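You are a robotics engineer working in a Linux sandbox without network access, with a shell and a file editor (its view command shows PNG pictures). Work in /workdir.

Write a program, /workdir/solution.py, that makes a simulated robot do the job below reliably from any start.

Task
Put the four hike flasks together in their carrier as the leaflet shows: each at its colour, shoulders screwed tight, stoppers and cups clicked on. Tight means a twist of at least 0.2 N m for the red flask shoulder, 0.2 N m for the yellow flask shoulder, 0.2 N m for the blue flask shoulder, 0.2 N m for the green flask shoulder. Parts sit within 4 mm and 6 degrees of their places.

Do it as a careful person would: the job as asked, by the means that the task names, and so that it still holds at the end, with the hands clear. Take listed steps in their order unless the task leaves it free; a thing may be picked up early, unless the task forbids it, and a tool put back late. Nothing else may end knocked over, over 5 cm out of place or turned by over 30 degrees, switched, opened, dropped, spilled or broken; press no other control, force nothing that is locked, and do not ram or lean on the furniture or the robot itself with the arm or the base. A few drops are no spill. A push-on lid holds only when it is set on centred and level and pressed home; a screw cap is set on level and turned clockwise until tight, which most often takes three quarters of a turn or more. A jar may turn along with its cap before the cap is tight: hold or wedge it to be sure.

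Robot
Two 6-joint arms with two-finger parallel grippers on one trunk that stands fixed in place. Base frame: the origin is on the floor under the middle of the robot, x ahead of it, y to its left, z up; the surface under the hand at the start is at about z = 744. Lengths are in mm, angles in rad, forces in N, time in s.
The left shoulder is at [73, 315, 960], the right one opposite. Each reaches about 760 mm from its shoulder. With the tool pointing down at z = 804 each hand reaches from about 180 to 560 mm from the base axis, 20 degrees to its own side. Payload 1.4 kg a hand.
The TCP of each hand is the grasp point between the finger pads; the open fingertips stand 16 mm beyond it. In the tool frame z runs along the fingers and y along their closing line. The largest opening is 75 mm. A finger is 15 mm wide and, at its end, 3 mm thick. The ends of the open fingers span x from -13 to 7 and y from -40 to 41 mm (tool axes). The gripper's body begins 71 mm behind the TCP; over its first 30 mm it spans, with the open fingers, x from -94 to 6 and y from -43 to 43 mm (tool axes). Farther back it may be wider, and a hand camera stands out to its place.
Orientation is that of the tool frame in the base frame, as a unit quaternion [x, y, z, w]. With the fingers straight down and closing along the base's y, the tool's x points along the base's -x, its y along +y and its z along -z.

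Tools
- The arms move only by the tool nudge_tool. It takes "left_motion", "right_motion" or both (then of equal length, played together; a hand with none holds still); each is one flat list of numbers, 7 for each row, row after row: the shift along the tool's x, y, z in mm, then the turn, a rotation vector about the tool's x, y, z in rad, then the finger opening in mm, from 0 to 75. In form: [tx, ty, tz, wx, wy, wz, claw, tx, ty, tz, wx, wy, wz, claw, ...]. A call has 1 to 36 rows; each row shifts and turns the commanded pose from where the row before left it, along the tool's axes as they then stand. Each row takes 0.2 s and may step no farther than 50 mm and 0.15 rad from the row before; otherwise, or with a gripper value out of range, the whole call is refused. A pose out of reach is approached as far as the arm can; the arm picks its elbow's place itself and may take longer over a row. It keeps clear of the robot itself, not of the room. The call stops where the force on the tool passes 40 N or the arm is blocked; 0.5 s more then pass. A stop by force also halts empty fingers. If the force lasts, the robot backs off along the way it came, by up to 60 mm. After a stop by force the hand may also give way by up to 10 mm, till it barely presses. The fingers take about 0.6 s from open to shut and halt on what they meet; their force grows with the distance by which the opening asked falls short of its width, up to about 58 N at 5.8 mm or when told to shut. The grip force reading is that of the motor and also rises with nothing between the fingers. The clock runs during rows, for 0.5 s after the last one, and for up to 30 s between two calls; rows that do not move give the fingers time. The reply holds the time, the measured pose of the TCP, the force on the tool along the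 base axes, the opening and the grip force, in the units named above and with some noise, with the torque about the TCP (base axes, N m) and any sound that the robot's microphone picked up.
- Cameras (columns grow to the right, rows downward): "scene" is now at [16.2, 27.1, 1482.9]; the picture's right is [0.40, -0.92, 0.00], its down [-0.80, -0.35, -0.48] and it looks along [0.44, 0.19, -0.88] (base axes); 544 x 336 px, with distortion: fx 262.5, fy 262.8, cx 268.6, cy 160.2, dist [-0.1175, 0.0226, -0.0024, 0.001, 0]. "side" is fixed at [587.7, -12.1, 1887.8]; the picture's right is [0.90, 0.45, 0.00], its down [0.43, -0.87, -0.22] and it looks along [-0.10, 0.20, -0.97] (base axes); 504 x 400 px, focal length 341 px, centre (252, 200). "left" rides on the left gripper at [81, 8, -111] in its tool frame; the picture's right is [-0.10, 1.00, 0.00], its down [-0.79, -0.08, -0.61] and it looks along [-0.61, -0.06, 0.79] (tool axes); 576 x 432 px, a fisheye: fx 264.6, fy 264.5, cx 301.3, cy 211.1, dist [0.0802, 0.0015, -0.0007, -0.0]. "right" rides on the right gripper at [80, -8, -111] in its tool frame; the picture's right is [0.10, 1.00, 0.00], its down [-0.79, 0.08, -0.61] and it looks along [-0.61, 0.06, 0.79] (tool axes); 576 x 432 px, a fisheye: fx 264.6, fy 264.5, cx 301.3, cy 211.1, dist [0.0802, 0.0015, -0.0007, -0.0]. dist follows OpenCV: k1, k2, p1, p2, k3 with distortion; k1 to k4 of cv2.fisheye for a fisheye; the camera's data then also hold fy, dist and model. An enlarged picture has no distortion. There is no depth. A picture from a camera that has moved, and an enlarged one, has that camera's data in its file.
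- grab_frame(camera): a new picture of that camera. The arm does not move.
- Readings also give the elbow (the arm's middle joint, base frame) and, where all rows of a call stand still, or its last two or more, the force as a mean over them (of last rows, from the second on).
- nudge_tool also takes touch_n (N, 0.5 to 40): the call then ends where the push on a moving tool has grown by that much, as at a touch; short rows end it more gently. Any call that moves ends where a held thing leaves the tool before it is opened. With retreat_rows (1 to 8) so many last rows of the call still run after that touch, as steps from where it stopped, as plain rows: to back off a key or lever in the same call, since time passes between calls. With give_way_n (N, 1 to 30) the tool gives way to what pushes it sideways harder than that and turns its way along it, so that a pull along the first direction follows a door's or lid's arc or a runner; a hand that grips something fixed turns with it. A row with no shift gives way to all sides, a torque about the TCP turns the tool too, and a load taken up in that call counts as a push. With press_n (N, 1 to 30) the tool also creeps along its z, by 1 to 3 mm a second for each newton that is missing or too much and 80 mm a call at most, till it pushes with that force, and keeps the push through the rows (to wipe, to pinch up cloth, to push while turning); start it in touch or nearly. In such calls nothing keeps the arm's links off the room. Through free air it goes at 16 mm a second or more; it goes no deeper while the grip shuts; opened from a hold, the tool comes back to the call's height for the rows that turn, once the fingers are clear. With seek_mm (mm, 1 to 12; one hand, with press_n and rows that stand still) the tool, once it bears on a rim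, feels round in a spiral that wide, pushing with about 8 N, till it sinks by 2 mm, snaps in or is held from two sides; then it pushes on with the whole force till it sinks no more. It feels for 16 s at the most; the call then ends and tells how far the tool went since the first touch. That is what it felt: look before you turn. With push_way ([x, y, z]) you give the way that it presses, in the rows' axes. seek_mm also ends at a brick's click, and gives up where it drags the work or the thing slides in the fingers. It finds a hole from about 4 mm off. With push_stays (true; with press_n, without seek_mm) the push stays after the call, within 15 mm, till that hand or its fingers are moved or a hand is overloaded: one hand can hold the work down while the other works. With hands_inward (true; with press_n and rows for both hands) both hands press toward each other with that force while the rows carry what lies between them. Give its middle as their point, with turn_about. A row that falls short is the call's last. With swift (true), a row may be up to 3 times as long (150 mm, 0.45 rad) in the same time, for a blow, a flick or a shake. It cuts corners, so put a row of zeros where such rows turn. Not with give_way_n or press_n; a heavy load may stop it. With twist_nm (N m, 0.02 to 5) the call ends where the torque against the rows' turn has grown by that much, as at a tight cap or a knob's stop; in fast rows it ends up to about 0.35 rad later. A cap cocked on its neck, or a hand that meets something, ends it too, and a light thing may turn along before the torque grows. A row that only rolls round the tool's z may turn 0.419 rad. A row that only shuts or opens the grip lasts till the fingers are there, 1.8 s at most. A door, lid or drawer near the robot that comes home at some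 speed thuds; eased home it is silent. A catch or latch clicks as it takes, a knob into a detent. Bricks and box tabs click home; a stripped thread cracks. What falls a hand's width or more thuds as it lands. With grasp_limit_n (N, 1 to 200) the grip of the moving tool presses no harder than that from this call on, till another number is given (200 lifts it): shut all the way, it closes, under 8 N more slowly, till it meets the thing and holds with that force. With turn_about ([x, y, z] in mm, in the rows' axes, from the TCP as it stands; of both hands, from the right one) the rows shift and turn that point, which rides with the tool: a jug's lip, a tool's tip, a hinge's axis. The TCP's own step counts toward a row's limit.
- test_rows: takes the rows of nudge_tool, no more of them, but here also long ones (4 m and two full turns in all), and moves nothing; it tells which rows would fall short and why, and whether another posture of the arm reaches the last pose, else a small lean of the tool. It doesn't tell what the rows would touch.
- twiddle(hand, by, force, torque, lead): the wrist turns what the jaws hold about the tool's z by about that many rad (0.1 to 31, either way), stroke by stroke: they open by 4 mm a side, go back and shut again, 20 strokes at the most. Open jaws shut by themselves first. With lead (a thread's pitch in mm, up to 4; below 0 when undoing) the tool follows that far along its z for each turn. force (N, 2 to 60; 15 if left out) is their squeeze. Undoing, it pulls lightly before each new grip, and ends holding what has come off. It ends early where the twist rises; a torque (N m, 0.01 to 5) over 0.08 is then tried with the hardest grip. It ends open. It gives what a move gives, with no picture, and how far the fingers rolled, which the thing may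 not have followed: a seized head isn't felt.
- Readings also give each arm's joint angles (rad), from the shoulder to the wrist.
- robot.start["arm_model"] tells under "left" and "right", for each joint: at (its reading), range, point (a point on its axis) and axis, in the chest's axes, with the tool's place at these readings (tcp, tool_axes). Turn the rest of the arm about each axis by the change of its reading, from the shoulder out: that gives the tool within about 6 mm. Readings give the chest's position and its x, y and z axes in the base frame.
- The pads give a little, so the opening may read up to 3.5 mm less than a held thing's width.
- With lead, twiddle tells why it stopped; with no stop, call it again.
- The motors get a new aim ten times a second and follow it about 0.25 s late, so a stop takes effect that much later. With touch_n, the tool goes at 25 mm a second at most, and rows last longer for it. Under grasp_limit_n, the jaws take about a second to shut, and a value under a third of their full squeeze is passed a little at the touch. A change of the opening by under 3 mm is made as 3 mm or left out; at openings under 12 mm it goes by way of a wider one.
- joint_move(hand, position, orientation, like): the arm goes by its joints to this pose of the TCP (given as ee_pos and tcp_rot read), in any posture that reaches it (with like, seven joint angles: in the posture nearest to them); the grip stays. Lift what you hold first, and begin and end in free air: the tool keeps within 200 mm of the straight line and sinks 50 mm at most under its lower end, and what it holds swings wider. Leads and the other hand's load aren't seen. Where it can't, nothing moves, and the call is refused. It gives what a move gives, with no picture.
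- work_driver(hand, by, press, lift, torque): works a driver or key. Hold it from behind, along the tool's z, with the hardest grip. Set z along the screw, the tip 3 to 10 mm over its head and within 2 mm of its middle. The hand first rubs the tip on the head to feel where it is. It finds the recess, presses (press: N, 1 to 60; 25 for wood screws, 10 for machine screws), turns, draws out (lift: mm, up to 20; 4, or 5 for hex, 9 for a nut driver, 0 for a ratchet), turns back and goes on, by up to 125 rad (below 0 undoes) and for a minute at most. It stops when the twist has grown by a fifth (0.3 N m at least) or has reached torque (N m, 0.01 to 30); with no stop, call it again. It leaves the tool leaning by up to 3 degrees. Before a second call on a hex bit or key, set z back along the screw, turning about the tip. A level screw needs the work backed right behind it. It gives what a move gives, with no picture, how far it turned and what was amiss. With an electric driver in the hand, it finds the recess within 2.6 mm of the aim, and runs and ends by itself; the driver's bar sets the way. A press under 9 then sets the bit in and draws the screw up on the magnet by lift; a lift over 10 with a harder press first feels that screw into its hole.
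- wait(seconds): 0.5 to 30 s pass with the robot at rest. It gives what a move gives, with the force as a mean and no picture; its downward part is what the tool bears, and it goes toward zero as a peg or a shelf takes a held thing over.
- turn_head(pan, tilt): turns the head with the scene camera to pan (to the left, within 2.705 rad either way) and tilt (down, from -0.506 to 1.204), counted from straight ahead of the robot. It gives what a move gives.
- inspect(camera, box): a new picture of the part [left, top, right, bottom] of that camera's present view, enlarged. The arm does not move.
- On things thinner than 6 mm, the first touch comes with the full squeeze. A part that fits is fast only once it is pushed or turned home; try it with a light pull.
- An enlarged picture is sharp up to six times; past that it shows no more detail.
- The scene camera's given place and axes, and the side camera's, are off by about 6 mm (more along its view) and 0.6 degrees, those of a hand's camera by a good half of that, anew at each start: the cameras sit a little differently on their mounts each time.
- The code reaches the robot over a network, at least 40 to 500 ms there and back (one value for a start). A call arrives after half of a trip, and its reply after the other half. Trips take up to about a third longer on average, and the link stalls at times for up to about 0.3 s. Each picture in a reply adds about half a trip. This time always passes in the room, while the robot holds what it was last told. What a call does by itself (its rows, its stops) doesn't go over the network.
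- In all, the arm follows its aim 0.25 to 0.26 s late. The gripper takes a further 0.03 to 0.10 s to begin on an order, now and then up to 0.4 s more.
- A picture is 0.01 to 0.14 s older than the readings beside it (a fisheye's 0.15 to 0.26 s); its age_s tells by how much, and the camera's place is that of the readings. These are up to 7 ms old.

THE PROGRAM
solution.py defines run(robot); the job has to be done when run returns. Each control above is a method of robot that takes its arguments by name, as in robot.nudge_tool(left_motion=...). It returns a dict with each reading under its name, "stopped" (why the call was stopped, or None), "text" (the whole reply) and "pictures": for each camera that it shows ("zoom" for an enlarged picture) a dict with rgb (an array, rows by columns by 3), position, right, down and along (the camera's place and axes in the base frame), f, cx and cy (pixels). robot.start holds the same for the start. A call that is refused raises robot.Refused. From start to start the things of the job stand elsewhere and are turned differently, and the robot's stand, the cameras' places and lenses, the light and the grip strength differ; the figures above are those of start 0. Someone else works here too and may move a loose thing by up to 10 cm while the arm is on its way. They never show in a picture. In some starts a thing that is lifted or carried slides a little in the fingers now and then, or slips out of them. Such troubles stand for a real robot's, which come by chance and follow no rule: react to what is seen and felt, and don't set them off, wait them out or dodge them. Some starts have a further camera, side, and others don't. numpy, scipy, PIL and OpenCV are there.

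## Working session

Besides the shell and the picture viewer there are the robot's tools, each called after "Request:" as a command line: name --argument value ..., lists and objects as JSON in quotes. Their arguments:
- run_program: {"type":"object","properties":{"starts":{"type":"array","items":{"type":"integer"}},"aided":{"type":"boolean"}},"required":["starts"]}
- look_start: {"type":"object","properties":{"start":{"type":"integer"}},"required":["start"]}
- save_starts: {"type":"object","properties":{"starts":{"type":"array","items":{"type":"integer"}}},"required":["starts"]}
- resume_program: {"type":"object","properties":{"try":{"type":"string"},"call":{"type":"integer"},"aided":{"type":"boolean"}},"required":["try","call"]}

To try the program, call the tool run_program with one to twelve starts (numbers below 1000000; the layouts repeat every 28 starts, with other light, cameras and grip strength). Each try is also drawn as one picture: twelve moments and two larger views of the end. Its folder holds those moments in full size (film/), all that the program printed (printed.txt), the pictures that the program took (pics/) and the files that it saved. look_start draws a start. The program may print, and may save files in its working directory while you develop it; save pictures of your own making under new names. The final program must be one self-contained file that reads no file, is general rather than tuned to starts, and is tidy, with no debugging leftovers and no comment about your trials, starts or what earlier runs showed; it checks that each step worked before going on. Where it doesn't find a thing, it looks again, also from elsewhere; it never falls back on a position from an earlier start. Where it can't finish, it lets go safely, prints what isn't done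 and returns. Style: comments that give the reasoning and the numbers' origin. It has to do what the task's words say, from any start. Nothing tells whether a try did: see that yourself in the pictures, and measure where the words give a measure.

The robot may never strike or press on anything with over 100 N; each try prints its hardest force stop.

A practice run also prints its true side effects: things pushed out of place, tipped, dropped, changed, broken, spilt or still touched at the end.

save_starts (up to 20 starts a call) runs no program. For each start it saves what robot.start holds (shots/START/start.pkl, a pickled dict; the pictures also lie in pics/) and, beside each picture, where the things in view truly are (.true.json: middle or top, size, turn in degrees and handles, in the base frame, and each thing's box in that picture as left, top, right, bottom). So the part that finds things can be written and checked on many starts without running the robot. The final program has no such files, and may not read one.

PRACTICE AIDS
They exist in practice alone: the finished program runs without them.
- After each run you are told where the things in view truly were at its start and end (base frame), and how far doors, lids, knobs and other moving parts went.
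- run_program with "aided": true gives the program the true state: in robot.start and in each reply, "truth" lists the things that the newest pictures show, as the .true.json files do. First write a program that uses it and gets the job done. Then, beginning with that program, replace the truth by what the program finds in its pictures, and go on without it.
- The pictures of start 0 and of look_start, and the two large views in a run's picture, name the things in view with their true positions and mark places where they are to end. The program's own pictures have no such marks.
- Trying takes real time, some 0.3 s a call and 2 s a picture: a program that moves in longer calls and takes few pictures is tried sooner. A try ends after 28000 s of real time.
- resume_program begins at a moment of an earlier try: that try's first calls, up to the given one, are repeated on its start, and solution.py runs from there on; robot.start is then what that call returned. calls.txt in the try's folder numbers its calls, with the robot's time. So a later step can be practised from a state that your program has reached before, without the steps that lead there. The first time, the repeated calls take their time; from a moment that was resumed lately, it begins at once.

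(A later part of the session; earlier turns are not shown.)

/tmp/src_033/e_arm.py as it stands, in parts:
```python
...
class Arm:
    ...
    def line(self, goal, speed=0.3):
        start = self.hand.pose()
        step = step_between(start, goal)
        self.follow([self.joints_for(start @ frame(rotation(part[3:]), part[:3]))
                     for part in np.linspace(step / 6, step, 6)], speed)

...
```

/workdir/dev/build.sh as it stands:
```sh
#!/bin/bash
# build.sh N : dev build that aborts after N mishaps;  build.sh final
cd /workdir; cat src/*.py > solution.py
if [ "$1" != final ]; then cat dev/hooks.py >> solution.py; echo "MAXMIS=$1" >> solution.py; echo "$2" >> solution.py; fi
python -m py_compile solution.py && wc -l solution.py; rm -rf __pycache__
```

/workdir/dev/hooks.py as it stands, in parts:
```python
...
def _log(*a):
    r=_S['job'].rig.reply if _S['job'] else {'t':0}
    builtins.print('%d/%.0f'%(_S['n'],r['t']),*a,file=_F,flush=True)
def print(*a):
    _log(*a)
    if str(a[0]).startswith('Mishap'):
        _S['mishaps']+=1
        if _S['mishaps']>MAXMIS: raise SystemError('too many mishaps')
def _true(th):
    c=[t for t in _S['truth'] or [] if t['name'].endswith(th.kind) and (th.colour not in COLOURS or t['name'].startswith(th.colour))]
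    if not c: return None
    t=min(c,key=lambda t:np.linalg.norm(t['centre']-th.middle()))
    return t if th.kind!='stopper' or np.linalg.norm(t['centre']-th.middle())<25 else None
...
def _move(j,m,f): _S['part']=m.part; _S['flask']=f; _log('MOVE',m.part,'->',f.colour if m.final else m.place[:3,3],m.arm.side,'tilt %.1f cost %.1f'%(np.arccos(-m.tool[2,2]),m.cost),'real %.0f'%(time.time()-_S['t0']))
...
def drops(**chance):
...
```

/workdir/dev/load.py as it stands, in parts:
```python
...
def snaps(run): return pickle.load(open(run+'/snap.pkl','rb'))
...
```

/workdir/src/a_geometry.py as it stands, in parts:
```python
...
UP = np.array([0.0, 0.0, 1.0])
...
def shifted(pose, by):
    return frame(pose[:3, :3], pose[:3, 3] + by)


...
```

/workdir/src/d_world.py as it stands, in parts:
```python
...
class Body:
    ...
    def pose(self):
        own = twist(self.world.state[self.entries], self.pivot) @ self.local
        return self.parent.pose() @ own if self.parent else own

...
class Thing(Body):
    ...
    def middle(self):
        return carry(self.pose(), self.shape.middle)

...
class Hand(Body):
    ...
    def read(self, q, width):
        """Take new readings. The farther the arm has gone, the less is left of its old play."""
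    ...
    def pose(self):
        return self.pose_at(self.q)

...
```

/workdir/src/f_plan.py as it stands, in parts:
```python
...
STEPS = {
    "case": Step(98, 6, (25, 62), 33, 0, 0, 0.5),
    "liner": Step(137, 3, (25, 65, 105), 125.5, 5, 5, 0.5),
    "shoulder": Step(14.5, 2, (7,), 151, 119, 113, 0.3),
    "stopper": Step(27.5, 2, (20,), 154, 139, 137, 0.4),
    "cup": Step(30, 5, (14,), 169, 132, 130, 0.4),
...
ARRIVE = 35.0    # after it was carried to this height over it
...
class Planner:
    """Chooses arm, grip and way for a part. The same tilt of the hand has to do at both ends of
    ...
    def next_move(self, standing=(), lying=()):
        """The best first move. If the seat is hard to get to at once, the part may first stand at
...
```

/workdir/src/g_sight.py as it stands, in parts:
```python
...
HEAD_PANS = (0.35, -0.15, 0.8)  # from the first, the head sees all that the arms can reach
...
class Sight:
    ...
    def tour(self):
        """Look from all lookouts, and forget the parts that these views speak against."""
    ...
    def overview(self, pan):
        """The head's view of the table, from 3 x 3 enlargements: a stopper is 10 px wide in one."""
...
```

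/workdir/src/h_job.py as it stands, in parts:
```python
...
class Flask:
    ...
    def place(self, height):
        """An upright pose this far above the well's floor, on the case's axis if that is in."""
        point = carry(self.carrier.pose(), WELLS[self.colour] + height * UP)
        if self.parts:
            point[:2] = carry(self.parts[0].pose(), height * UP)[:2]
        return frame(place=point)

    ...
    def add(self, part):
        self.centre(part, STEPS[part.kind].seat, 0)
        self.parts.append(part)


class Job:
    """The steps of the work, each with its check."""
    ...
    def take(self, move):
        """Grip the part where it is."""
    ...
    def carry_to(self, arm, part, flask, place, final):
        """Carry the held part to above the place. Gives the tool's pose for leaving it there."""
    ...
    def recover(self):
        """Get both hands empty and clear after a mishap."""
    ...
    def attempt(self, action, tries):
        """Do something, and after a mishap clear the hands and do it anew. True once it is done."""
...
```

```bash
cd /workdir && sed -n '/^291\//,/^342\//p' runs/036_start3/log.txt | grep -v settle | cut -c1-150 | head -24; sed -n '/^85\//,/^155\//p' runs/036_start7/log.txt | grep -v settle | cut -c1-150; ls runs/036_start3/v03[01]*
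```

```text
291/694   look 8/8 liner est[ 443. -101.  815.] err[-3.  -1.1  2.2] tilt 0.0/0
291/694 DONE liner liner est[ 443. -101.  815.] err[-3.  -1.1  2.2] tilt 0.0/0
291/694 MOVE liner -> yellow left tilt 0.6 cost 1.0 real 688
294/704   look 4/5 liner est[ 442. -100.  815.] err[-3.8  0.4  2.2] tilt 0.0/0
300/720   look 5/5 liner est[442. -99. 815.] err[-3.8  0.5  2.2] tilt 0.0/0
301/722   closed 31.1 pad in part [  0.7  -0.6 135.6] liner est[ 442. -100.  815.] err[-4.2  0.2  2.1] tilt 0.2/0
305/730   look 8/8 liner:0.80 liner est[487. 271. 972.] err[-3.4 -0.7  0.6] tilt 1.7/1
306/730   look 8/8 liner:0.81 liner est[487. 271. 971.] err[-2.5 -0.9 -0.3] tilt 1.7/1
310/739   look 8/9 liner:0.71 liner est[488. 270. 954.] err[-2.3 -0.5 -1.1] tilt 0.2/0
310/739   lined liner TRUE rel well [ -1.   -1.  135.2] tilt 0
314/748   look 8/9 liner:0.75 liner est[488. 271. 956.] err[ 2.  -2.  -0.6] tilt 0.3/3
316/752   look 8/9 liner:0.75 liner est[494. 269. 954.] err[ 1.7 -1.6 -1.5] tilt 0.0/3
318/756   look 8/9 liner:0.73 liner est[494. 267. 954.] err[ 1.9 -2.6 -1.3] tilt 0.3/3
318/756   lined liner TRUE rel well [  1.   -2.  135.2] tilt 3
322/765   look 7/9 liner:0.74 liner est[493. 266. 957.] err[ 3.6 -2.2 -1.8] tilt 0.6/4
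325/772   look 8/9 liner:0.75 liner est[489. 269. 955.] err[ 3.5 -2.6 -2.1] tilt 0.1/4
325/772   lined liner TRUE rel well [ -5.    1.  137.2] tilt 4
329/781   look 7/9 liner:0.74 liner est[491. 271. 957.] err[ 4.5 -3.4 -1.7] tilt 0.4/5
329/781   lined liner TRUE rel well [ -4.    3.  139.2] tilt 5
333/790   look 7/9 liner:0.65 liner est[491. 270. 957.] err[ 5.3 -4.4 -1.5] tilt 0.2/6
335/794   look 7/9 liner:0.43 liner est[490. 267. 953.] err[ 5.4 -3.7 -2.5] tilt 0.1/7
335/794   SLID liner [-6.4  1.6  0.2] [1.8 6.6 0.1] 0.7
339/804   look 6/6 liner:0.67 liner est[492. 266. 955.] err[-1.4 -1.3 -2.7] tilt 0.4/1
339/804   lined liner TRUE rel well [  2.   -4.  138.2] tilt 1
85/198   FORCED DROP liner [519.7  35.9 903.2]
85/198 Mishap: the left arm dropped it.
102/220   look 20/21 stopper:0.25GONE
105/234   look 17/18 liner est[505. 922. 808.] err[112.9 929.4  50.3] tilt 0.0/90
108/240   look 17/17 liner est[505. 922. 808.] err[112.8 929.5  50.3] tilt 0.0/90
111/245   look 17/17 liner est[505. 923. 808.] err[113.  929.5  50.3] tilt 0.0/90
114/249   look 17/17 liner est[505. 922. 808.] err[112.9 929.3  50.3] tilt 0.0/90
117/254   look 13/14 liner est[505. 922. 808.] err[113.  929.1  50.2] tilt 0.0/90
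122/268   look 17/17 liner est[505. 922. 808.] err[113.2 929.4  50.2] tilt 0.0/90
125/274   look 17/18 liner est[505. 922. 808.] err[113.3 929.3  50.2] tilt 0.0/90
128/278   look 15/16 liner est[505. 922. 808.] err[113.2 929.3  50.2] tilt 0.0/90
131/283   look 6/6 liner est[505. 922. 808.] err[113.  929.   50.2] tilt 0.0/90
134/287   look 12/13 liner est[505. 922. 808.] err[112.8 929.   50.1] tilt 0.0/90
137/293   look 7/7 liner est[505. 922. 808.] err[112.7 929.   50.2] tilt 0.0/90
137/293   FREE 11 {} liner est[713.  -6. 761.] err[100.7 117.7 -47. ] tilt 107.8/0
137/293 MOVE liner -> [388.6  83.  758.7] left tilt 0.9 cost 20.3 real 298
140/332   look 2/3 liner est[732. -21. 748.] err[119.7 103.  -60.4] tilt 109.6/0
140/332 Mishap: the liner is no longer where it was.
155/350   look 21/22 liner est[732. -21. 747.] err[120.2 102.6 -61. ] tilt 109.6/0
runs/036_start3/v0300.jpg
runs/036_start3/v0305.jpg
runs/036_start3/v0306.jpg
runs/036_start3/v0310.jpg
runs/036_start3/v0314.jpg
runs/036_start3/v0316.jpg
runs/036_start3/v0318.jpg
```

```bash
cd /workdir && python - <<'E'
import cv2,numpy as np
a=cv2.imread('runs/036_start7/v0155.jpg'); a=a[0:700,50:1450]
b=[cv2.resize(cv2.imread(f),(700,525)) for f in ('runs/036_start3/v0310.jpg','runs/036_start7/v0140.jpg')]
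cv2.imwrite('/tmp/m.jpg',np.vstack([a,np.hstack(b)]))
E
sed -n '/^374\//,/^428\//p' runs/036_start3/log.txt | grep -E "lined|closed" | cut -c1-150
```

```text
385/903   closed 30.6 pad in part [ -0.3   0.2 138.4] liner est[475. -28. 813.] err[-1.2 -0.8 -0.3] tilt 0.3/0
394/920   lined liner TRUE rel well [  0.    1.  138.2] tilt 0
402/937   lined liner TRUE rel well [  2.   -4.  135.2] tilt 1
410/953   lined liner TRUE rel well [ -3.    0.  140.2] tilt 1
418/970   lined liner TRUE rel well [  0.    1.  137.2] tilt 2
425/986   lined liner TRUE rel well [ -2.   -5.  140.2] tilt 2
```

View /tmp/m.jpg

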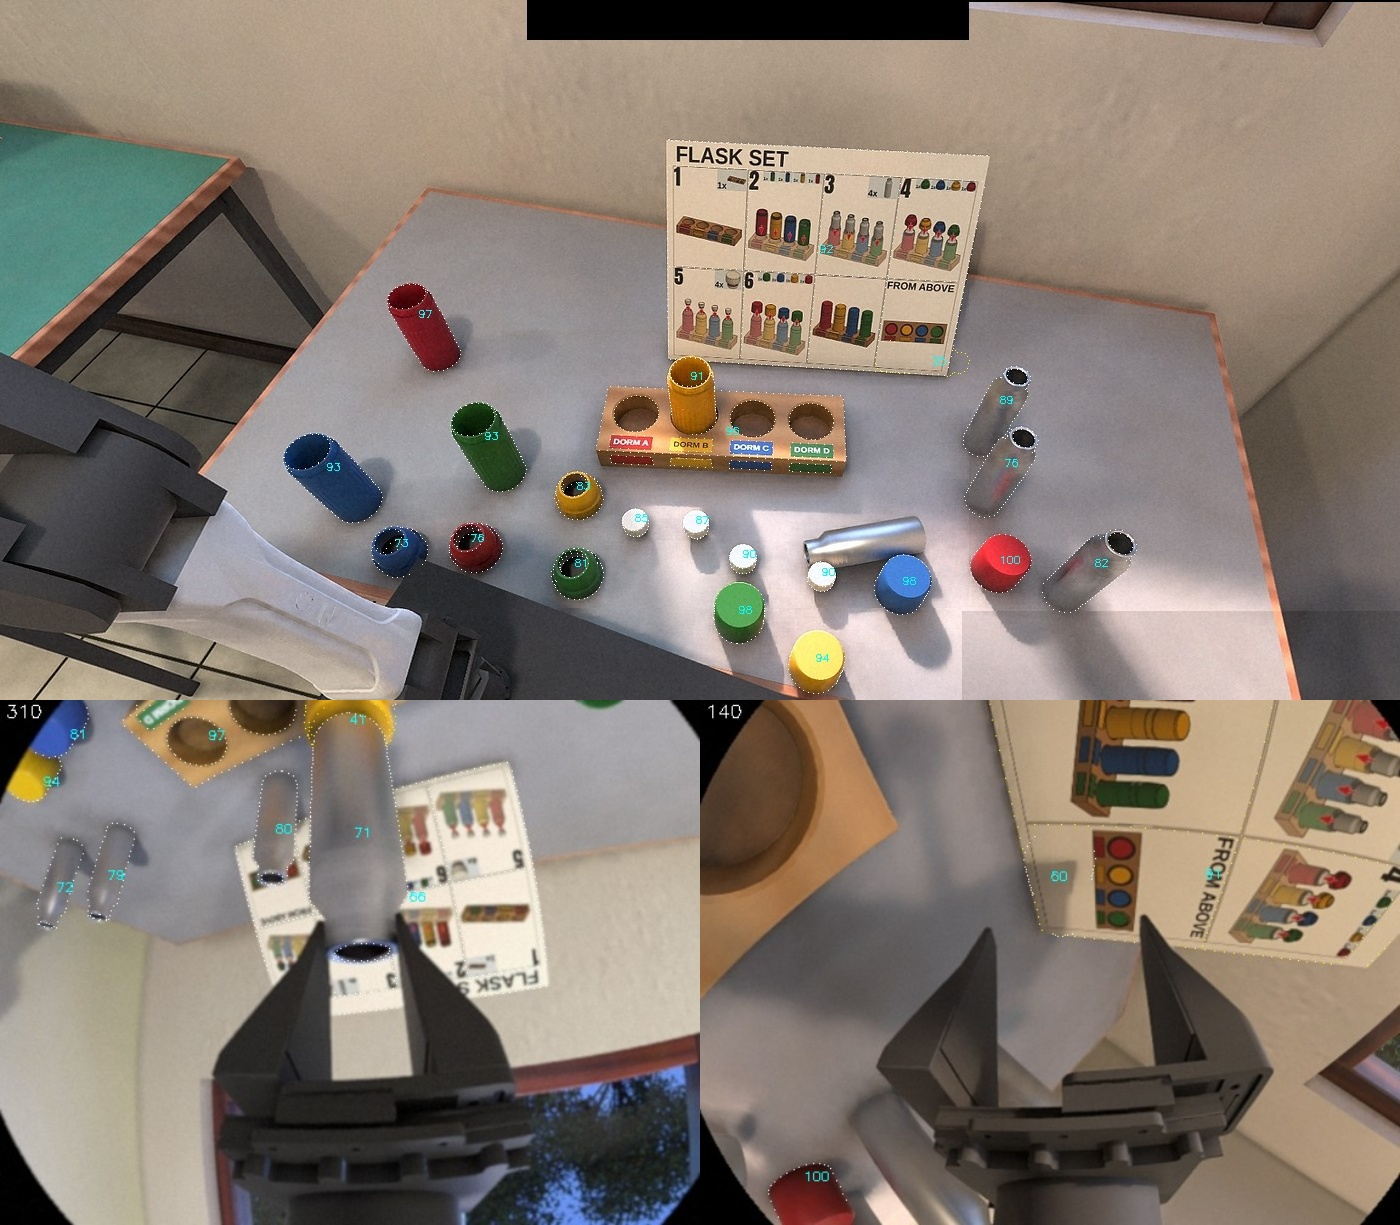

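```bash
cd /workdir && grep -E "DONE|closed" runs/036_start3/log.txt | head -8 | cut -c1-170; python - <<'E'
exec(open('dev/load.py').read())
run='runs/036_start3'; S=snaps(run); s=[x for x in S if not x['side']][3]; print(s['n'],[(t['name'],t['centre'],t['tilt']) for t in s['truth'] if 'yellow flask case' in t['name']])
a=cv2.imread(run+'/v%04d.jpg'%s['n']); cv2.imwrite('/tmp/m.jpg',cv2.resize(a[250:700,500:1150],None,fx=2,fy=2))
E
```

```text
57/129   closed 58.6 pad in part [ 1.1 -0.  95.2] yellow case est[605. 227. 803.] err[-0.8 -1.8  1.4] tilt 0.1/0
121/275   closed 58.7 pad in part [ 1.7  0.4 61.5] yellow case est[623. 333. 769.] err[ 4.5 -2.9 -0.9] tilt 92.1/90
142/322 DONE yellow case yellow case est[ 387. -237.  771.] err[  0.5 -11.2   0.9] tilt 90.0/90
153/358   closed 58.0 pad in part [-3.9 -3.3 62.3] yellow case est[ 392. -233.  773.] err[  0.3 -10.8   3.4] tilt 90.0/91
168/395 DONE yellow case yellow case est[ 430. -127.  805.] err[-8.3 -1.4  2.9] tilt 0.0/180
182/436   closed 58.1 pad in part [-0.2  0.5 95.2] yellow case est[ 433. -128.  805.] err[-4.3 -1.8  2.7] tilt 0.3/180
202/483 DONE yellow case TRUE rel well [ 0.   0.  -0.6] tilt 180
211/505   closed 31.0 pad in part [  0.5  -0.4 139.7] liner est[442. -42. 815.] err[-2.1 -1.1  2.1] tilt 0.0/0
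374 [('yellow flask case', [491.0, 271.0, 809.0], 180)]
```

View /tmp/m.jpg

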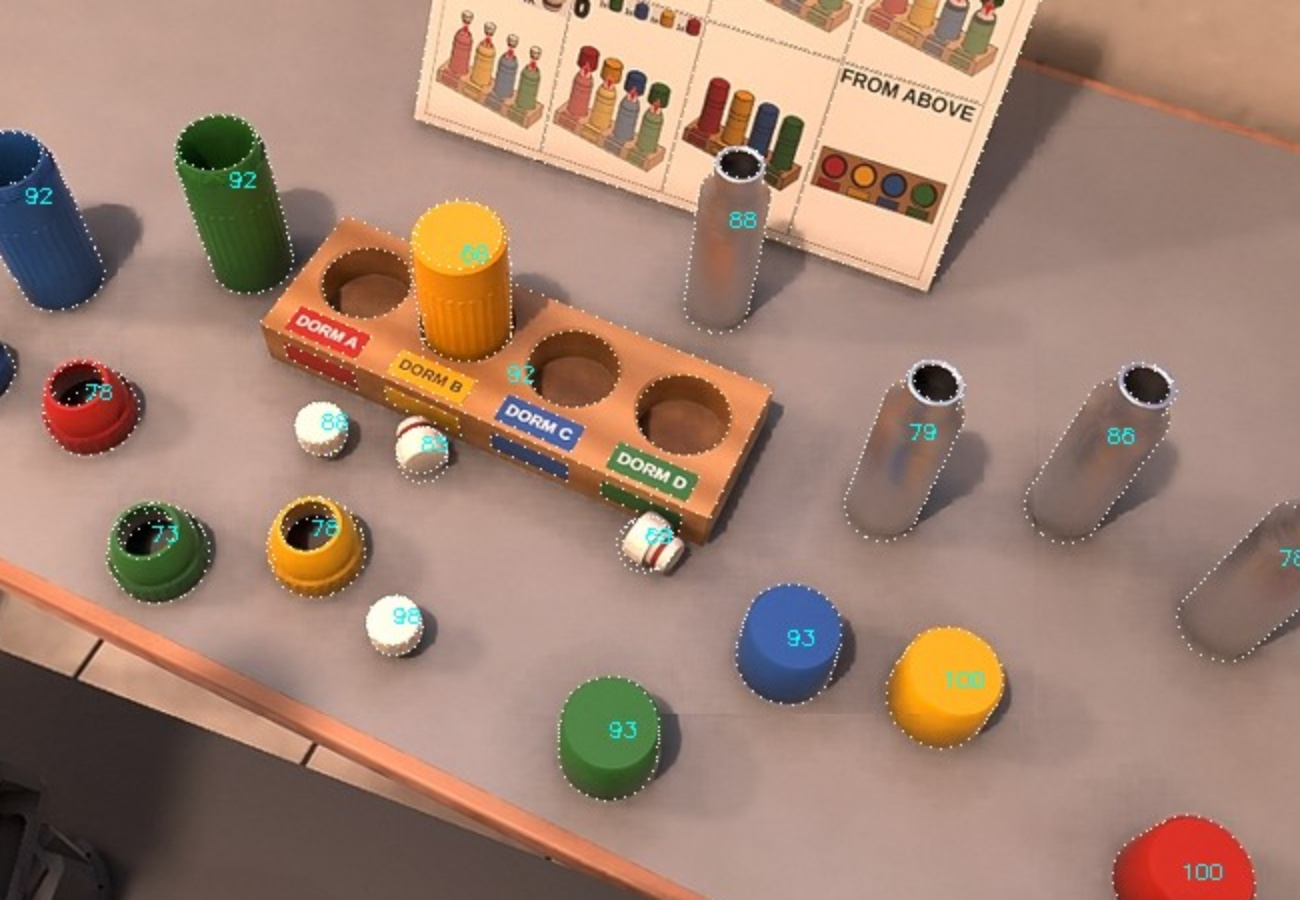

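```bash
cd /workdir && cat > dev/collect.py <<'E'
def _collect(j):
    j.attempt(j.survey,3); w=j.world; gone=set()
    def listed(p):
        t=_true(p); return t and np.linalg.norm(t['centre']-p.middle())<25
    for rnd in range(2):
        for kind in ('cup','stopper','shoulder','liner','case'):
            try:
                pairs=[(p,f) for p in w.parts for f in j.flasks if p.kind==kind and p.parent and p not in gone and listed(p) and (p.colour==f.colour or p.colour=='grey' and f is j.flasks[rnd+1])]
                ms=[(Planner(j.rig.arms,p,f).next_move(),f) for p,f in pairs]
                if not ms: continue
                m,f=min(ms,key=lambda x:x[0].cost)
                if m.cost==np.inf: continue
                _move(j,m,f); gone.add(m.part); a,p=m.arm,m.part; j.take(m); a.line(shifted(a.hand.pose(),ARRIVE*UP)); j.carry_to(a,p,f,f.place(STEPS[kind].seat),True)
            except Mishap as e:
                _log('x',e); _S['drop']=None; j.attempt(lambda _:j.recover(),2)
        j.attempt(lambda _:(j.sight.overview(HEAD_PANS[0]),j.sight.tour()),2)
Job.do=_collect
drops(case=1,liner=1,shoulder=1,stopper=1,cup=1)
E
dev/build.sh 12 "$(cat dev/collect.py)"
```

```text
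2103 solution.py
```

Request:
run_program --starts '[28,30,33,34,36,37,38,39]' --aided true

```text
start 28: the program ran to its end; ended at 625 s after 303 calls; force stops 0; side effects: none; picture: runs/037_start28/film.png
truly, at the start (base frame, mm): flask carrier middle [492.0, 189.0, 765.0], turned -88.0 degrees; red flask case middle [518.0, 518.0, 807.0], turned 1.0 degrees; flask liner middle [502.0, -258.0, 818.0], turned 17.0 degrees; yellow flask case middle [533.0, 414.0, 807.0], turned 107.0 degrees; flask liner middle [607.0, 141.0, 818.0], turned 63.0 degrees; blue flask case middle [328.0, 557.0, 807.0], turned -89.0 degrees; flask liner middle [491.0, -172.0, 818.0], turned -16.0 degrees; green flask case middle [625.0, 663.0, 807.0], turned 148.0 degrees; flask liner middle [509.0, -71.0, 818.0], turned -71.0 degrees; red flask shoulder middle [311.0, 469.0, 765.0], turned -5.0 degrees; flask stopper middle [426.0, 406.0, 760.0], turned 69.0 degrees; red flask cup middle [332.0, -217.0, 768.0], turned -93.0 degrees; yellow flask shoulder middle [275.0, 269.0, 765.0], turned 17.0 degrees; flask stopper middle [365.0, 265.0, 760.0], turned -75.0 degrees; yellow flask cup middle [307.0, -98.0, 768.0], turned 30.0 degrees; blue flask shoulder middle [236.0, 580.0, 765.0], turned -11.0 degrees
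truly, at the end (base frame, mm): flask carrier middle [492.0, 189.0, 765.0], turned -88.0 degrees; red flask case middle [518.0, 518.0, 807.0], turned 1.0 degrees; flask liner middle [502.0, -258.0, 818.0], turned 17.0 degrees; yellow flask case middle [475.0, 255.0, 814.0], turned 138.0 degrees; flask liner middle [635.0, 189.0, 798.0], turned 87.0 degrees; blue flask case middle [293.0, 448.0, 775.0], turned -72.0 degrees; flask liner middle [491.0, -177.0, 818.0], turned -17.0 degrees; green flask case middle [625.0, 663.0, 807.0], turned 148.0 degrees; flask liner middle [492.0, -71.0, 768.0], turned 3.0 degrees; red flask shoulder middle [476.0, 384.0, 772.0], turned -85.0 degrees; flask stopper middle [405.0, 475.0, 761.0], turned -152.0 degrees; red flask cup middle [292.0, 24.0, 768.0], turned -177.0 degrees; yellow flask shoulder middle [275.0, 269.0, 765.0], turned 17.0 degrees; flask stopper middle [502.0, 234.0, 767.0], turned -179.0 degrees; yellow flask cup middle [354.0, -151.0, 768.0], turned -82.0 degrees; blue flask shoulder middle [324.0, 707.0, 765.0], turned -59.0 degrees
[0, 0, 0, 0] mishaps 0 real 565

start 30: the program ran to its end; ended at 596 s after 287 calls; force stops 0; side effects: none; picture: runs/037_start30/film.png
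truly, at the start (base frame, mm): flask carrier middle [557.0, 217.0, 754.0], turned -95.0 degrees; red flask case middle [529.0, 473.0, 797.0], turned -173.0 degrees; flask liner middle [434.0, -285.0, 807.0], turned 62.0 degrees; yellow flask case middle [689.0, 380.0, 797.0], turned -173.0 degrees; flask liner middle [675.0, -194.0, 807.0], turned -131.0 degrees; blue flask case middle [722.0, 535.0, 797.0], turned -7.0 degrees; flask liner middle [678.0, -102.0, 807.0], turned -148.0 degrees; green flask case middle [509.0, 587.0, 797.0], turned -143.0 degrees; flask liner middle [680.0, 57.0, 807.0], turned -153.0 degrees; red flask shoulder middle [383.0, 551.0, 754.0], turned -107.0 degrees; flask stopper middle [462.0, 351.0, 749.0], turned -102.0 degrees; red flask cup middle [328.0, -98.0, 758.0], turned 106.0 degrees; yellow flask shoulder middle [360.0, 300.0, 754.0], turned 146.0 degrees; flask stopper middle [448.0, 298.0, 749.0], turned -74.0 degrees; yellow flask cup middle [456.0, -39.0, 758.0], turned -129.0 degrees; blue flask shoulder middle [528.0, 726.0, 754.0], turned 138.0 degrees
truly, at the end (base frame, mm): flask carrier middle [557.0, 217.0, 754.0], turned -95.0 degrees; red flask case middle [438.0, 405.0, 764.0], turned 128.0 degrees; flask liner middle [487.0, -4.0, 757.0], turned 31.0 degrees; yellow flask case middle [689.0, 380.0, 797.0], turned -173.0 degrees; flask liner middle [675.0, -194.0, 807.0], turned -131.0 degrees; blue flask case middle [722.0, 535.0, 797.0], turned -7.0 degrees; flask liner middle [678.0, -102.0, 807.0], turned -148.0 degrees; green flask case middle [591.0, 531.0, 764.0], turned 174.0 degrees; flask liner middle [662.0, 147.0, 775.0], turned -104.0 degrees; red flask shoulder middle [579.0, 335.0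, 761.0], turned -150.0 degrees; flask stopper middle [468.0, 339.0, 749.0], turned -92.0 degrees; red flask cup middle [335.0, -70.0, 758.0], turned 108.0 degrees; yellow flask shoulder middle [412.0, 299.0, 756.0], turned 156.0 degrees; flask stopper middle [416.0, 299.0, 749.0], turned -75.0 degrees; yellow flask cup middle [355.0, 16.0, 758.0], turned -125.0 degrees; blue flask shoulder middle [528.0, 726.0, 754.0], turned 138.0 degrees
[0, 0, 0, 0] mishaps 0 real 573

start 33: the program ran to its end; ended at 661 s after 282 calls; force stops 0; side effects: none; picture: runs/037_start33/film.png
truly, at the start (base frame, mm): flask carrier middle [587.0, 303.0, 756.0], turned 72.0 degrees; red flask case middle [470.0, 572.0, 798.0], turned -8.0 degrees; flask liner middle [516.0, -152.0, 809.0], turned 174.0 degrees; yellow flask case middle [614.0, 540.0, 798.0], turned -147.0 degrees; flask liner middle [477.0, 7.0, 809.0], turned -3.0 degrees; blue flask case middle [568.0, 652.0, 798.0], turned 88.0 degrees; flask liner middle [444.0, -76.0, 809.0], turned -176.0 degrees; green flask case middle [527.0, 790.0, 798.0], turned -39.0 degrees; flask liner middle [697.0, -3.0, 809.0], turned 15.0 degrees; red flask shoulder middle [356.0, 546.0, 756.0], turned -27.0 degrees; flask stopper middle [437.0, 368.0, 751.0], turned -90.0 degrees; red flask cup middle [388.0, -162.0, 759.0], turned -114.0 degrees; yellow flask shoulder middle [366.0, 314.0, 756.0], turned 102.0 degrees; flask stopper middle [434.0, 311.0, 751.0], turned -81.0 degrees; yellow flask cup middle [358.0, -5.0, 759.0], turned -57.0 degrees; blue flask shoulder middle [373.0, 679.0, 756.0], turned -126.0 degrees
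truly, at the end (base frame, mm): flask carrier middle [587.0, 303.0, 756.0], turned 72.0 degrees; red flask case middle [358.0, 581.0, 766.0], turned 122.0 degrees; flask liner middle [516.0, -152.0, 809.0], turned 174.0 degrees; yellow flask case middle [529.0, 506.0, 766.0], turned -68.0 degrees; flask liner middle [595.0, -45.0, 759.0], turned 41.0 degrees; blue flask case middle [568.0, 652.0, 798.0], turned 88.0 degrees; flask liner middle [474.0, 141.0, 759.0], turned -134.0 degrees; green flask case middle [527.0, 790.0, 798.0], turned -39.0 degrees; flask liner middle [697.0, -3.0, 809.0], turned 15.0 degrees; red flask shoulder middle [506.0, 350.0, 756.0], turned 46.0 degrees; flask stopper middle [496.0, 282.0, 752.0], turned 89.0 degrees; red flask cup middle [332.0, -50.0, 759.0], turned -98.0 degrees; yellow flask shoulder middle [432.0, 307.0, 756.0], turned 78.0 degrees; flask stopper middle [431.0, 308.0, 751.0], turned -116.0 degrees; yellow flask cup middle [409.0, 13.0, 765.0], turned -106.0 degrees; blue flask shoulder middle [373.0, 679.0, 756.0], turned -126.0 degrees
[0, 0, 0, 0] mishaps 0 real 593

start 34: the program ran to its end; ended at 608 s after 297 calls; force stops 0; side effects: flask stopper0 on the floor; flask shoulder blue on the floor; flask shoulder green on the floor; picture: runs/037_start34/film.png
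truly, at the start (base frame, mm): flask carrier middle [584.0, 264.0, 763.0], turned -90.0 degrees; red flask case middle [419.0, 478.0, 805.0], turned -66.0 degrees; flask liner middle [658.0, -65.0, 816.0], turned 76.0 degrees; yellow flask case middle [529.0, 529.0, 805.0], turned -1.0 degrees; flask liner middle [490.0, -57.0, 816.0], turned 123.0 degrees; blue flask case middle [652.0, 573.0, 805.0], turned 136.0 degrees; flask liner middle [584.0, -149.0, 816.0], turned -18.0 degrees; green flask case middle [417.0, 634.0, 805.0], turned 94.0 degrees; flask liner middle [432.0, -164.0, 816.0], turned 97.0 degrees; red flask shoulder middle [326.0, 528.0, 763.0], turned 18.0 degrees; flask stopper middle [475.0, 361.0, 758.0], turned -76.0 degrees; red flask cup middle [330.0, -126.0, 766.0], turned -107.0 degrees; yellow flask shoulder middle [360.0, 333.0, 763.0], turned 159.0 degrees; flask stopper middle [485.0, 286.0, 758.0], turned 10.0 degrees; yellow flask cup middle [448.0, 33.0, 766.0], turned -69.0 degrees; blue flask shoulder middle [273.0, 669.0, 763.0], turned 143.0 degrees
truly, at the end (base frame, mm): 
[0, 0, 0, 0] mishaps 0 real 588

start 36: the program ran to its end; ended at 686 s after 312 calls; force stops 0; side effects: flask cup red on the floor; picture: runs/037_start36/film.png
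truly, at the start (base frame, mm): flask carrier middle [501.0, 144.0, 764.0], turned -94.0 degrees; red flask case middle [562.0, 397.0, 806.0], turned -58.0 degrees; flask liner middle [625.0, -232.0, 817.0], turned 104.0 degrees; yellow flask case middle [518.0, 546.0, 806.0], turned -94.0 degrees; flask liner middle [546.0, -152.0, 817.0], turned -131.0 degrees; blue flask case middle [678.0, 410.0, 806.0], turned -76.0 degrees; flask liner middle [614.0, 17.0, 817.0], turned 12.0 degrees; green flask case middle [622.0, 238.0, 806.0], turned 134.0 degrees; flask liner middle [510.0, -293.0, 817.0], turned 37.0 degrees; red flask shoulder middle [339.0, 423.0, 764.0], turned 148.0 degrees; flask stopper middle [411.0, 280.0, 759.0], turned -109.0 degrees; red flask cup middle [369.0, -252.0, 767.0], turned -55.0 degrees; yellow flask shoulder middle [298.0, 198.0, 764.0], turned -112.0 degrees; flask stopper middle [397.0, 214.0, 759.0], turned -81.0 degrees; yellow flask cup middle [436.0, -123.0, 767.0], turned 75.0 degrees; blue flask shoulder middle [359.0, 618.0, 764.0], turned -50.0 degrees
truly, at the end (base frame, mm): flask carrier middle [501.0, 144.0, 764.0], turned -94.0 degrees; red flask case middle [462.0, 380.0, 774.0], turned -80.0 degrees; flask liner middle [625.0, -232.0, 817.0], turned 104.0 degrees; yellow flask case middle [460.0, 619.0, 774.0], turned 178.0 degrees; flask liner middle [380.0, 90.0, 767.0], turned -155.0 degrees; blue flask case middle [678.0, 410.0, 806.0], turned -76.0 degrees; flask liner middle [645.0, 186.0, 767.0], turned -89.0 degrees; green flask case middle [622.0, 238.0, 806.0], turned 133.0 degrees; flask liner middle [510.0, -293.0, 817.0], turned 37.0 degrees; red flask shoulder middle [339.0, 423.0, 764.0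], turned 148.0 degrees; flask stopper middle [372.0, 260.0, 759.0], turned 144.0 degrees; red flask cup middle [265.0, -378.0, 27.0], turned -141.0 degrees; yellow flask shoulder middle [305.0, 196.0, 764.0], turned -112.0 degrees; flask stopper middle [358.0, 223.0, 759.0], turned -93.0 degrees; yellow flask cup middle [448.0, -94.0, 767.0], turned 75.0 degrees; blue flask shoulder middle [448.0, 459.0, 764.0], turned -95.0 degrees
[0, 0, 0, 0] mishaps 0 real 618

start 37: the program ran to its end; ended at 601 s after 297 calls; force stops 0; side effects: none; picture: runs/037_start37/film.png
truly, at the start (base frame, mm): flask carrier middle [557.0, 278.0, 755.0], turned -87.0 degrees; red flask case middle [474.0, 515.0, 797.0], turned -17.0 degrees; flask liner middle [543.0, -13.0, 808.0], turned -114.0 degrees; yellow flask case middle [672.0, 318.0, 797.0], turned 98.0 degrees; flask liner middle [518.0, -193.0, 808.0], turned 14.0 degrees; blue flask case middle [601.0, 789.0, 797.0], turned -73.0 degrees; flask liner middle [595.0, -107.0, 808.0], turned 30.0 degrees; green flask case middle [658.0, 586.0, 797.0], turned 176.0 degrees; flask liner middle [697.0, -11.0, 808.0], turned -17.0 degrees; red flask shoulder middle [374.0, 554.0, 755.0], turned -103.0 degrees; flask stopper middle [437.0, 422.0, 750.0], turned -81.0 degrees; red flask cup middle [407.0, -104.0, 758.0], turned -101.0 degrees; yellow flask shoulder middle [331.0, 359.0, 755.0], turned 3.0 degrees; flask stopper middle [424.0, 347.0, 750.0], turned -94.0 degrees; yellow flask cup middle [421.0, -15.0, 758.0], turned -79.0 degrees; blue flask shoulder middle [314.0, 661.0, 755.0], turned -97.0 degrees
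truly, at the end (base frame, mm): flask carrier middle [557.0, 278.0, 755.0], turned -87.0 degrees; red flask case middle [384.0, 496.0, 765.0], turned 119.0 degrees; flask liner middle [406.0, 52.0, 758.0], turned 33.0 degrees; yellow flask case middle [687.0, 215.0, 765.0], turned -62.0 degrees; flask liner middle [419.0, -59.0, 758.0], turned 34.0 degrees; blue flask case middle [601.0, 789.0, 797.0], turned -73.0 degrees; flask liner middle [595.0, -107.0, 808.0], turned 30.0 degrees; green flask case middle [658.0, 586.0, 797.0], turned 176.0 degrees; flask liner middle [697.0, -11.0, 808.0], turned -17.0 degrees; red flask shoulder middle [374.0, 554.0, 755.0], turned -103.0 degrees; flask stopper middle [388.0, 418.0, 751.0], turned -6.0 degrees; red flask cup middle [494.0, -6.0, 758.0], turned -89.0 degrees; yellow flask shoulder middle [400.0, 330.0, 757.0], turned -4.0 degrees; flask stopper middle [403.0, 331.0, 750.0], turned -118.0 degrees; yellow flask cup middle [577.0, 158.0, 790.0], turned -66.0 degrees; blue flask shoulder middle [384.0, 779.0, 755.0], turned 36.0 degrees
[0, 0, 0, 0] mishaps 0 real 562

start 38: the program ran to its end; ended at 643 s after 303 calls; force stops 0; side effects: none; picture: runs/037_start38/film.png
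truly, at the start (base frame, mm): flask carrier middle [594.0, 191.0, 764.0], turned -92.0 degrees; red flask case middle [597.0, 504.0, 807.0], turned -19.0 degrees; flask liner middle [713.0, 172.0, 817.0], turned -113.0 degrees; yellow flask case middle [560.0, 631.0, 807.0], turned 143.0 degrees; flask liner middle [579.0, -226.0, 817.0], turned 169.0 degrees; blue flask case middle [718.0, 463.0, 807.0], turned 92.0 degrees; flask liner middle [660.0, -90.0, 817.0], turned 38.0 degrees; green flask case middle [422.0, 657.0, 807.0], turned -140.0 degrees; flask liner middle [420.0, -119.0, 817.0], turned 100.0 degrees; red flask shoulder middle [369.0, 479.0, 764.0], turned -1.0 degrees; flask stopper middle [482.0, 322.0, 759.0], turned -99.0 degrees; red flask cup middle [487.0, -257.0, 768.0], turned -16.0 degrees; yellow flask shoulder middle [411.0, 258.0, 764.0], turned -76.0 degrees; flask stopper middle [455.0, 105.0, 759.0], turned -98.0 degrees; yellow flask cup middle [323.0, -77.0, 768.0], turned 10.0 degrees; blue flask shoulder middle [485.0, 525.0, 764.0], turned -95.0 degrees
truly, at the end (base frame, mm): flask carrier middle [594.0, 191.0, 764.0], turned -92.0 degrees; red flask case middle [523.0, 430.0, 774.0], turned -72.0 degrees; flask liner middle [714.0, 190.0, 784.0], turned -102.0 degrees; yellow flask case middle [560.0, 631.0, 807.0], turned 143.0 degrees; flask liner middle [579.0, -227.0, 817.0], turned 169.0 degrees; blue flask case middle [718.0, 463.0, 807.0], turned 92.0 degrees; flask liner middle [664.0, -87.0, 818.0], turned 16.0 degrees; green flask case middle [561.0, 261.0, 847.0], turned 165.0 degrees; flask liner middle [424.0, -91.0, 768.0], turned 166.0 degrees; red flask shoulder middle [381.0, 485.0, 764.0], turned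 -2.0 degrees; flask stopper middle [772.0, 237.0, 760.0], turned 49.0 degrees; red flask cup middle [607.0, -157.0, 768.0], turned 142.0 degrees; yellow flask shoulder middle [468.0, 250.0, 764.0], turned -68.0 degrees; flask stopper middle [479.0, 141.0, 761.0], turned 16.0 degrees; yellow flask cup middle [322.0, -184.0, 774.0], turned -174.0 degrees; blue flask shoulder middle [484.0, 527.0, 764.0], turned -98.0 degrees
[0, 0, 0, 0] mishaps 0 real 583

start 39: the program ran to its end; ended at 617 s after 301 calls; force stops 0; side effects: flask cup blue on the floor; flask shoulder green on the floor; picture: runs/037_start39/film.png
truly, at the start (base frame, mm): flask carrier middle [564.0, 183.0, 769.0], turned -94.0 degrees; red flask case middle [532.0, 427.0, 812.0], turned -112.0 degrees; flask liner middle [654.0, -100.0, 822.0], turned 138.0 degrees; yellow flask case middle [686.0, 232.0, 812.0], turned 124.0 degrees; flask liner middle [513.0, -95.0, 822.0], turned 133.0 degrees; blue flask case middle [465.0, 535.0, 812.0], turned -61.0 degrees; flask liner middle [449.0, -315.0, 822.0], turned -75.0 degrees; green flask case middle [745.0, 436.0, 812.0], turned 117.0 degrees; flask liner middle [773.0, -224.0, 822.0], turned -130.0 degrees; red flask shoulder middle [367.0, 520.0, 769.0], turned 110.0 degrees; flask stopper middle [448.0, 277.0, 764.0], turned -95.0 degrees; red flask cup middle [386.0, -225.0, 773.0], turned 27.0 degrees; yellow flask shoulder middle [345.0, 274.0, 769.0], turned -50.0 degrees; flask stopper middle [466.0, 206.0, 764.0], turned -8.0 degrees; yellow flask cup middle [408.0, -72.0, 773.0], turned -93.0 degrees; blue flask shoulder middle [496.0, 666.0, 769.0], turned -24.0 degrees
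truly, at the end (base frame, mm): flask carrier middle [564.0, 183.0, 769.0], turned -94.0 degrees; red flask case middle [435.0, 383.0, 779.0], turned -74.0 degrees; flask liner middle [657.0, 129.0, 772.0], turned -21.0 degrees; yellow flask case middle [686.0, 232.0, 812.0], turned 124.0 degrees; flask liner middle [413.0, 67.0, 772.0], turned -149.0 degrees; blue flask case middle [571.0, 484.0, 779.0], turned -4.0 degrees; flask liner middle [449.0, -315.0, 822.0], turned -75.0 degrees; green flask case middle [745.0, 436.0, 812.0], turned 117.0 degrees; flask liner middle [773.0, -224.0, 822.0], turned -130.0 degrees; red flask shoulder middle [491.0, 340.0, 769.0], turned -153.0 degrees; flask stopper middle [401.0, 310.0, 765.0], turned -155.0 degrees; red flask cup middle [449.0, -56.0, 773.0], turned -158.0 degrees; yellow flask shoulder middle [359.0, 329.0, 776.0], turned 59.0 degrees; flask stopper middle [494.0, 196.0, 765.0], turned 93.0 degrees; yellow flask cup middle [392.0, -79.0, 773.0], turned -95.0 degrees; blue flask shoulder middle [496.0, 666.0, 769.0], turned -24.0 degrees
[0, 0, 0, 0] mishaps 0 real 573
```

```bash
cd /workdir && wc -l src/*.py && cat dev/build.sh && ls dev runs | head -120
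```

```text
  136 src/a_geometry.py
  196 src/b_shapes.py
  196 src/c_vision.py
  385 src/d_world.py
  198 src/e_arm.py
  250 src/f_plan.py
  191 src/g_sight.py
  414 src/h_job.py
 1966 total
#!/bin/bash
# build.sh N : dev build that aborts after N mishaps;  build.sh final
cd /workdir; cat src/*.py > solution.py
if [ "$1" != final ]; then cat dev/hooks.py >> solution.py; echo "MAXMIS=$1" >> solution.py; echo "$2" >> solution.py; fi
python -m py_compile solution.py && wc -l solution.py; rm -rf __pycache__
dev:
a1.py
a2.py
a3.py
a4.py
a5.py
a6.py
build.sh
c1.py
cal.pkl
cal.py
cal2.py
collect.py
drp.sh
e1.py
e10.py
e2.py
e3.py
e4.py
e5.py
e6.py
e7.py
e8.py
e9.py
ed.py
exp2.py
exp_base.py
hooks.py
kin.py
kin0.py
l1.pkl
l10.pkl
l11.pkl
l12.pkl
l13.pkl
l2.pkl
l4.pkl
l5.pkl
l6.pkl
l7.pkl
l8.pkl
l9.pkl
load.py
mis.sh
mont.py
p1.py
p2.py
par.sh
s0.py
s1.py
s2.py
show.sh
t1.py
t2.py
t3.py
t4.py
t5.py
vis0.py
w1.pkl
w10.pkl
w11.pkl
w12.pkl
w13.pkl
w2.pkl
w4.pkl
w5.pkl
w6.pkl
w7.pkl
w8.pkl
w9.pkl
x1.py
yaw.py

runs:
002_start0
003_start0
004_start0
004_start3
004_start7
005_start0
006_start0
007_start0
008_start0
009_start0
010_start0
011_start0
012_start0
013_start0
014_start0
015_start0
016_start0
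017_start0
018_start1
018_start10
018_start11
018_start12
018_start13
018_start2
018_start4
018_start5
018_start6
018_start7
018_start8
018_start9
019_start1
019_start2
019_start4
020_start1
020_start4
021_start1
022_start7
023_start7
024_start1
024_start13
024_start2
024_start4
024_start7
024_start8
025_start10
025_start12
```

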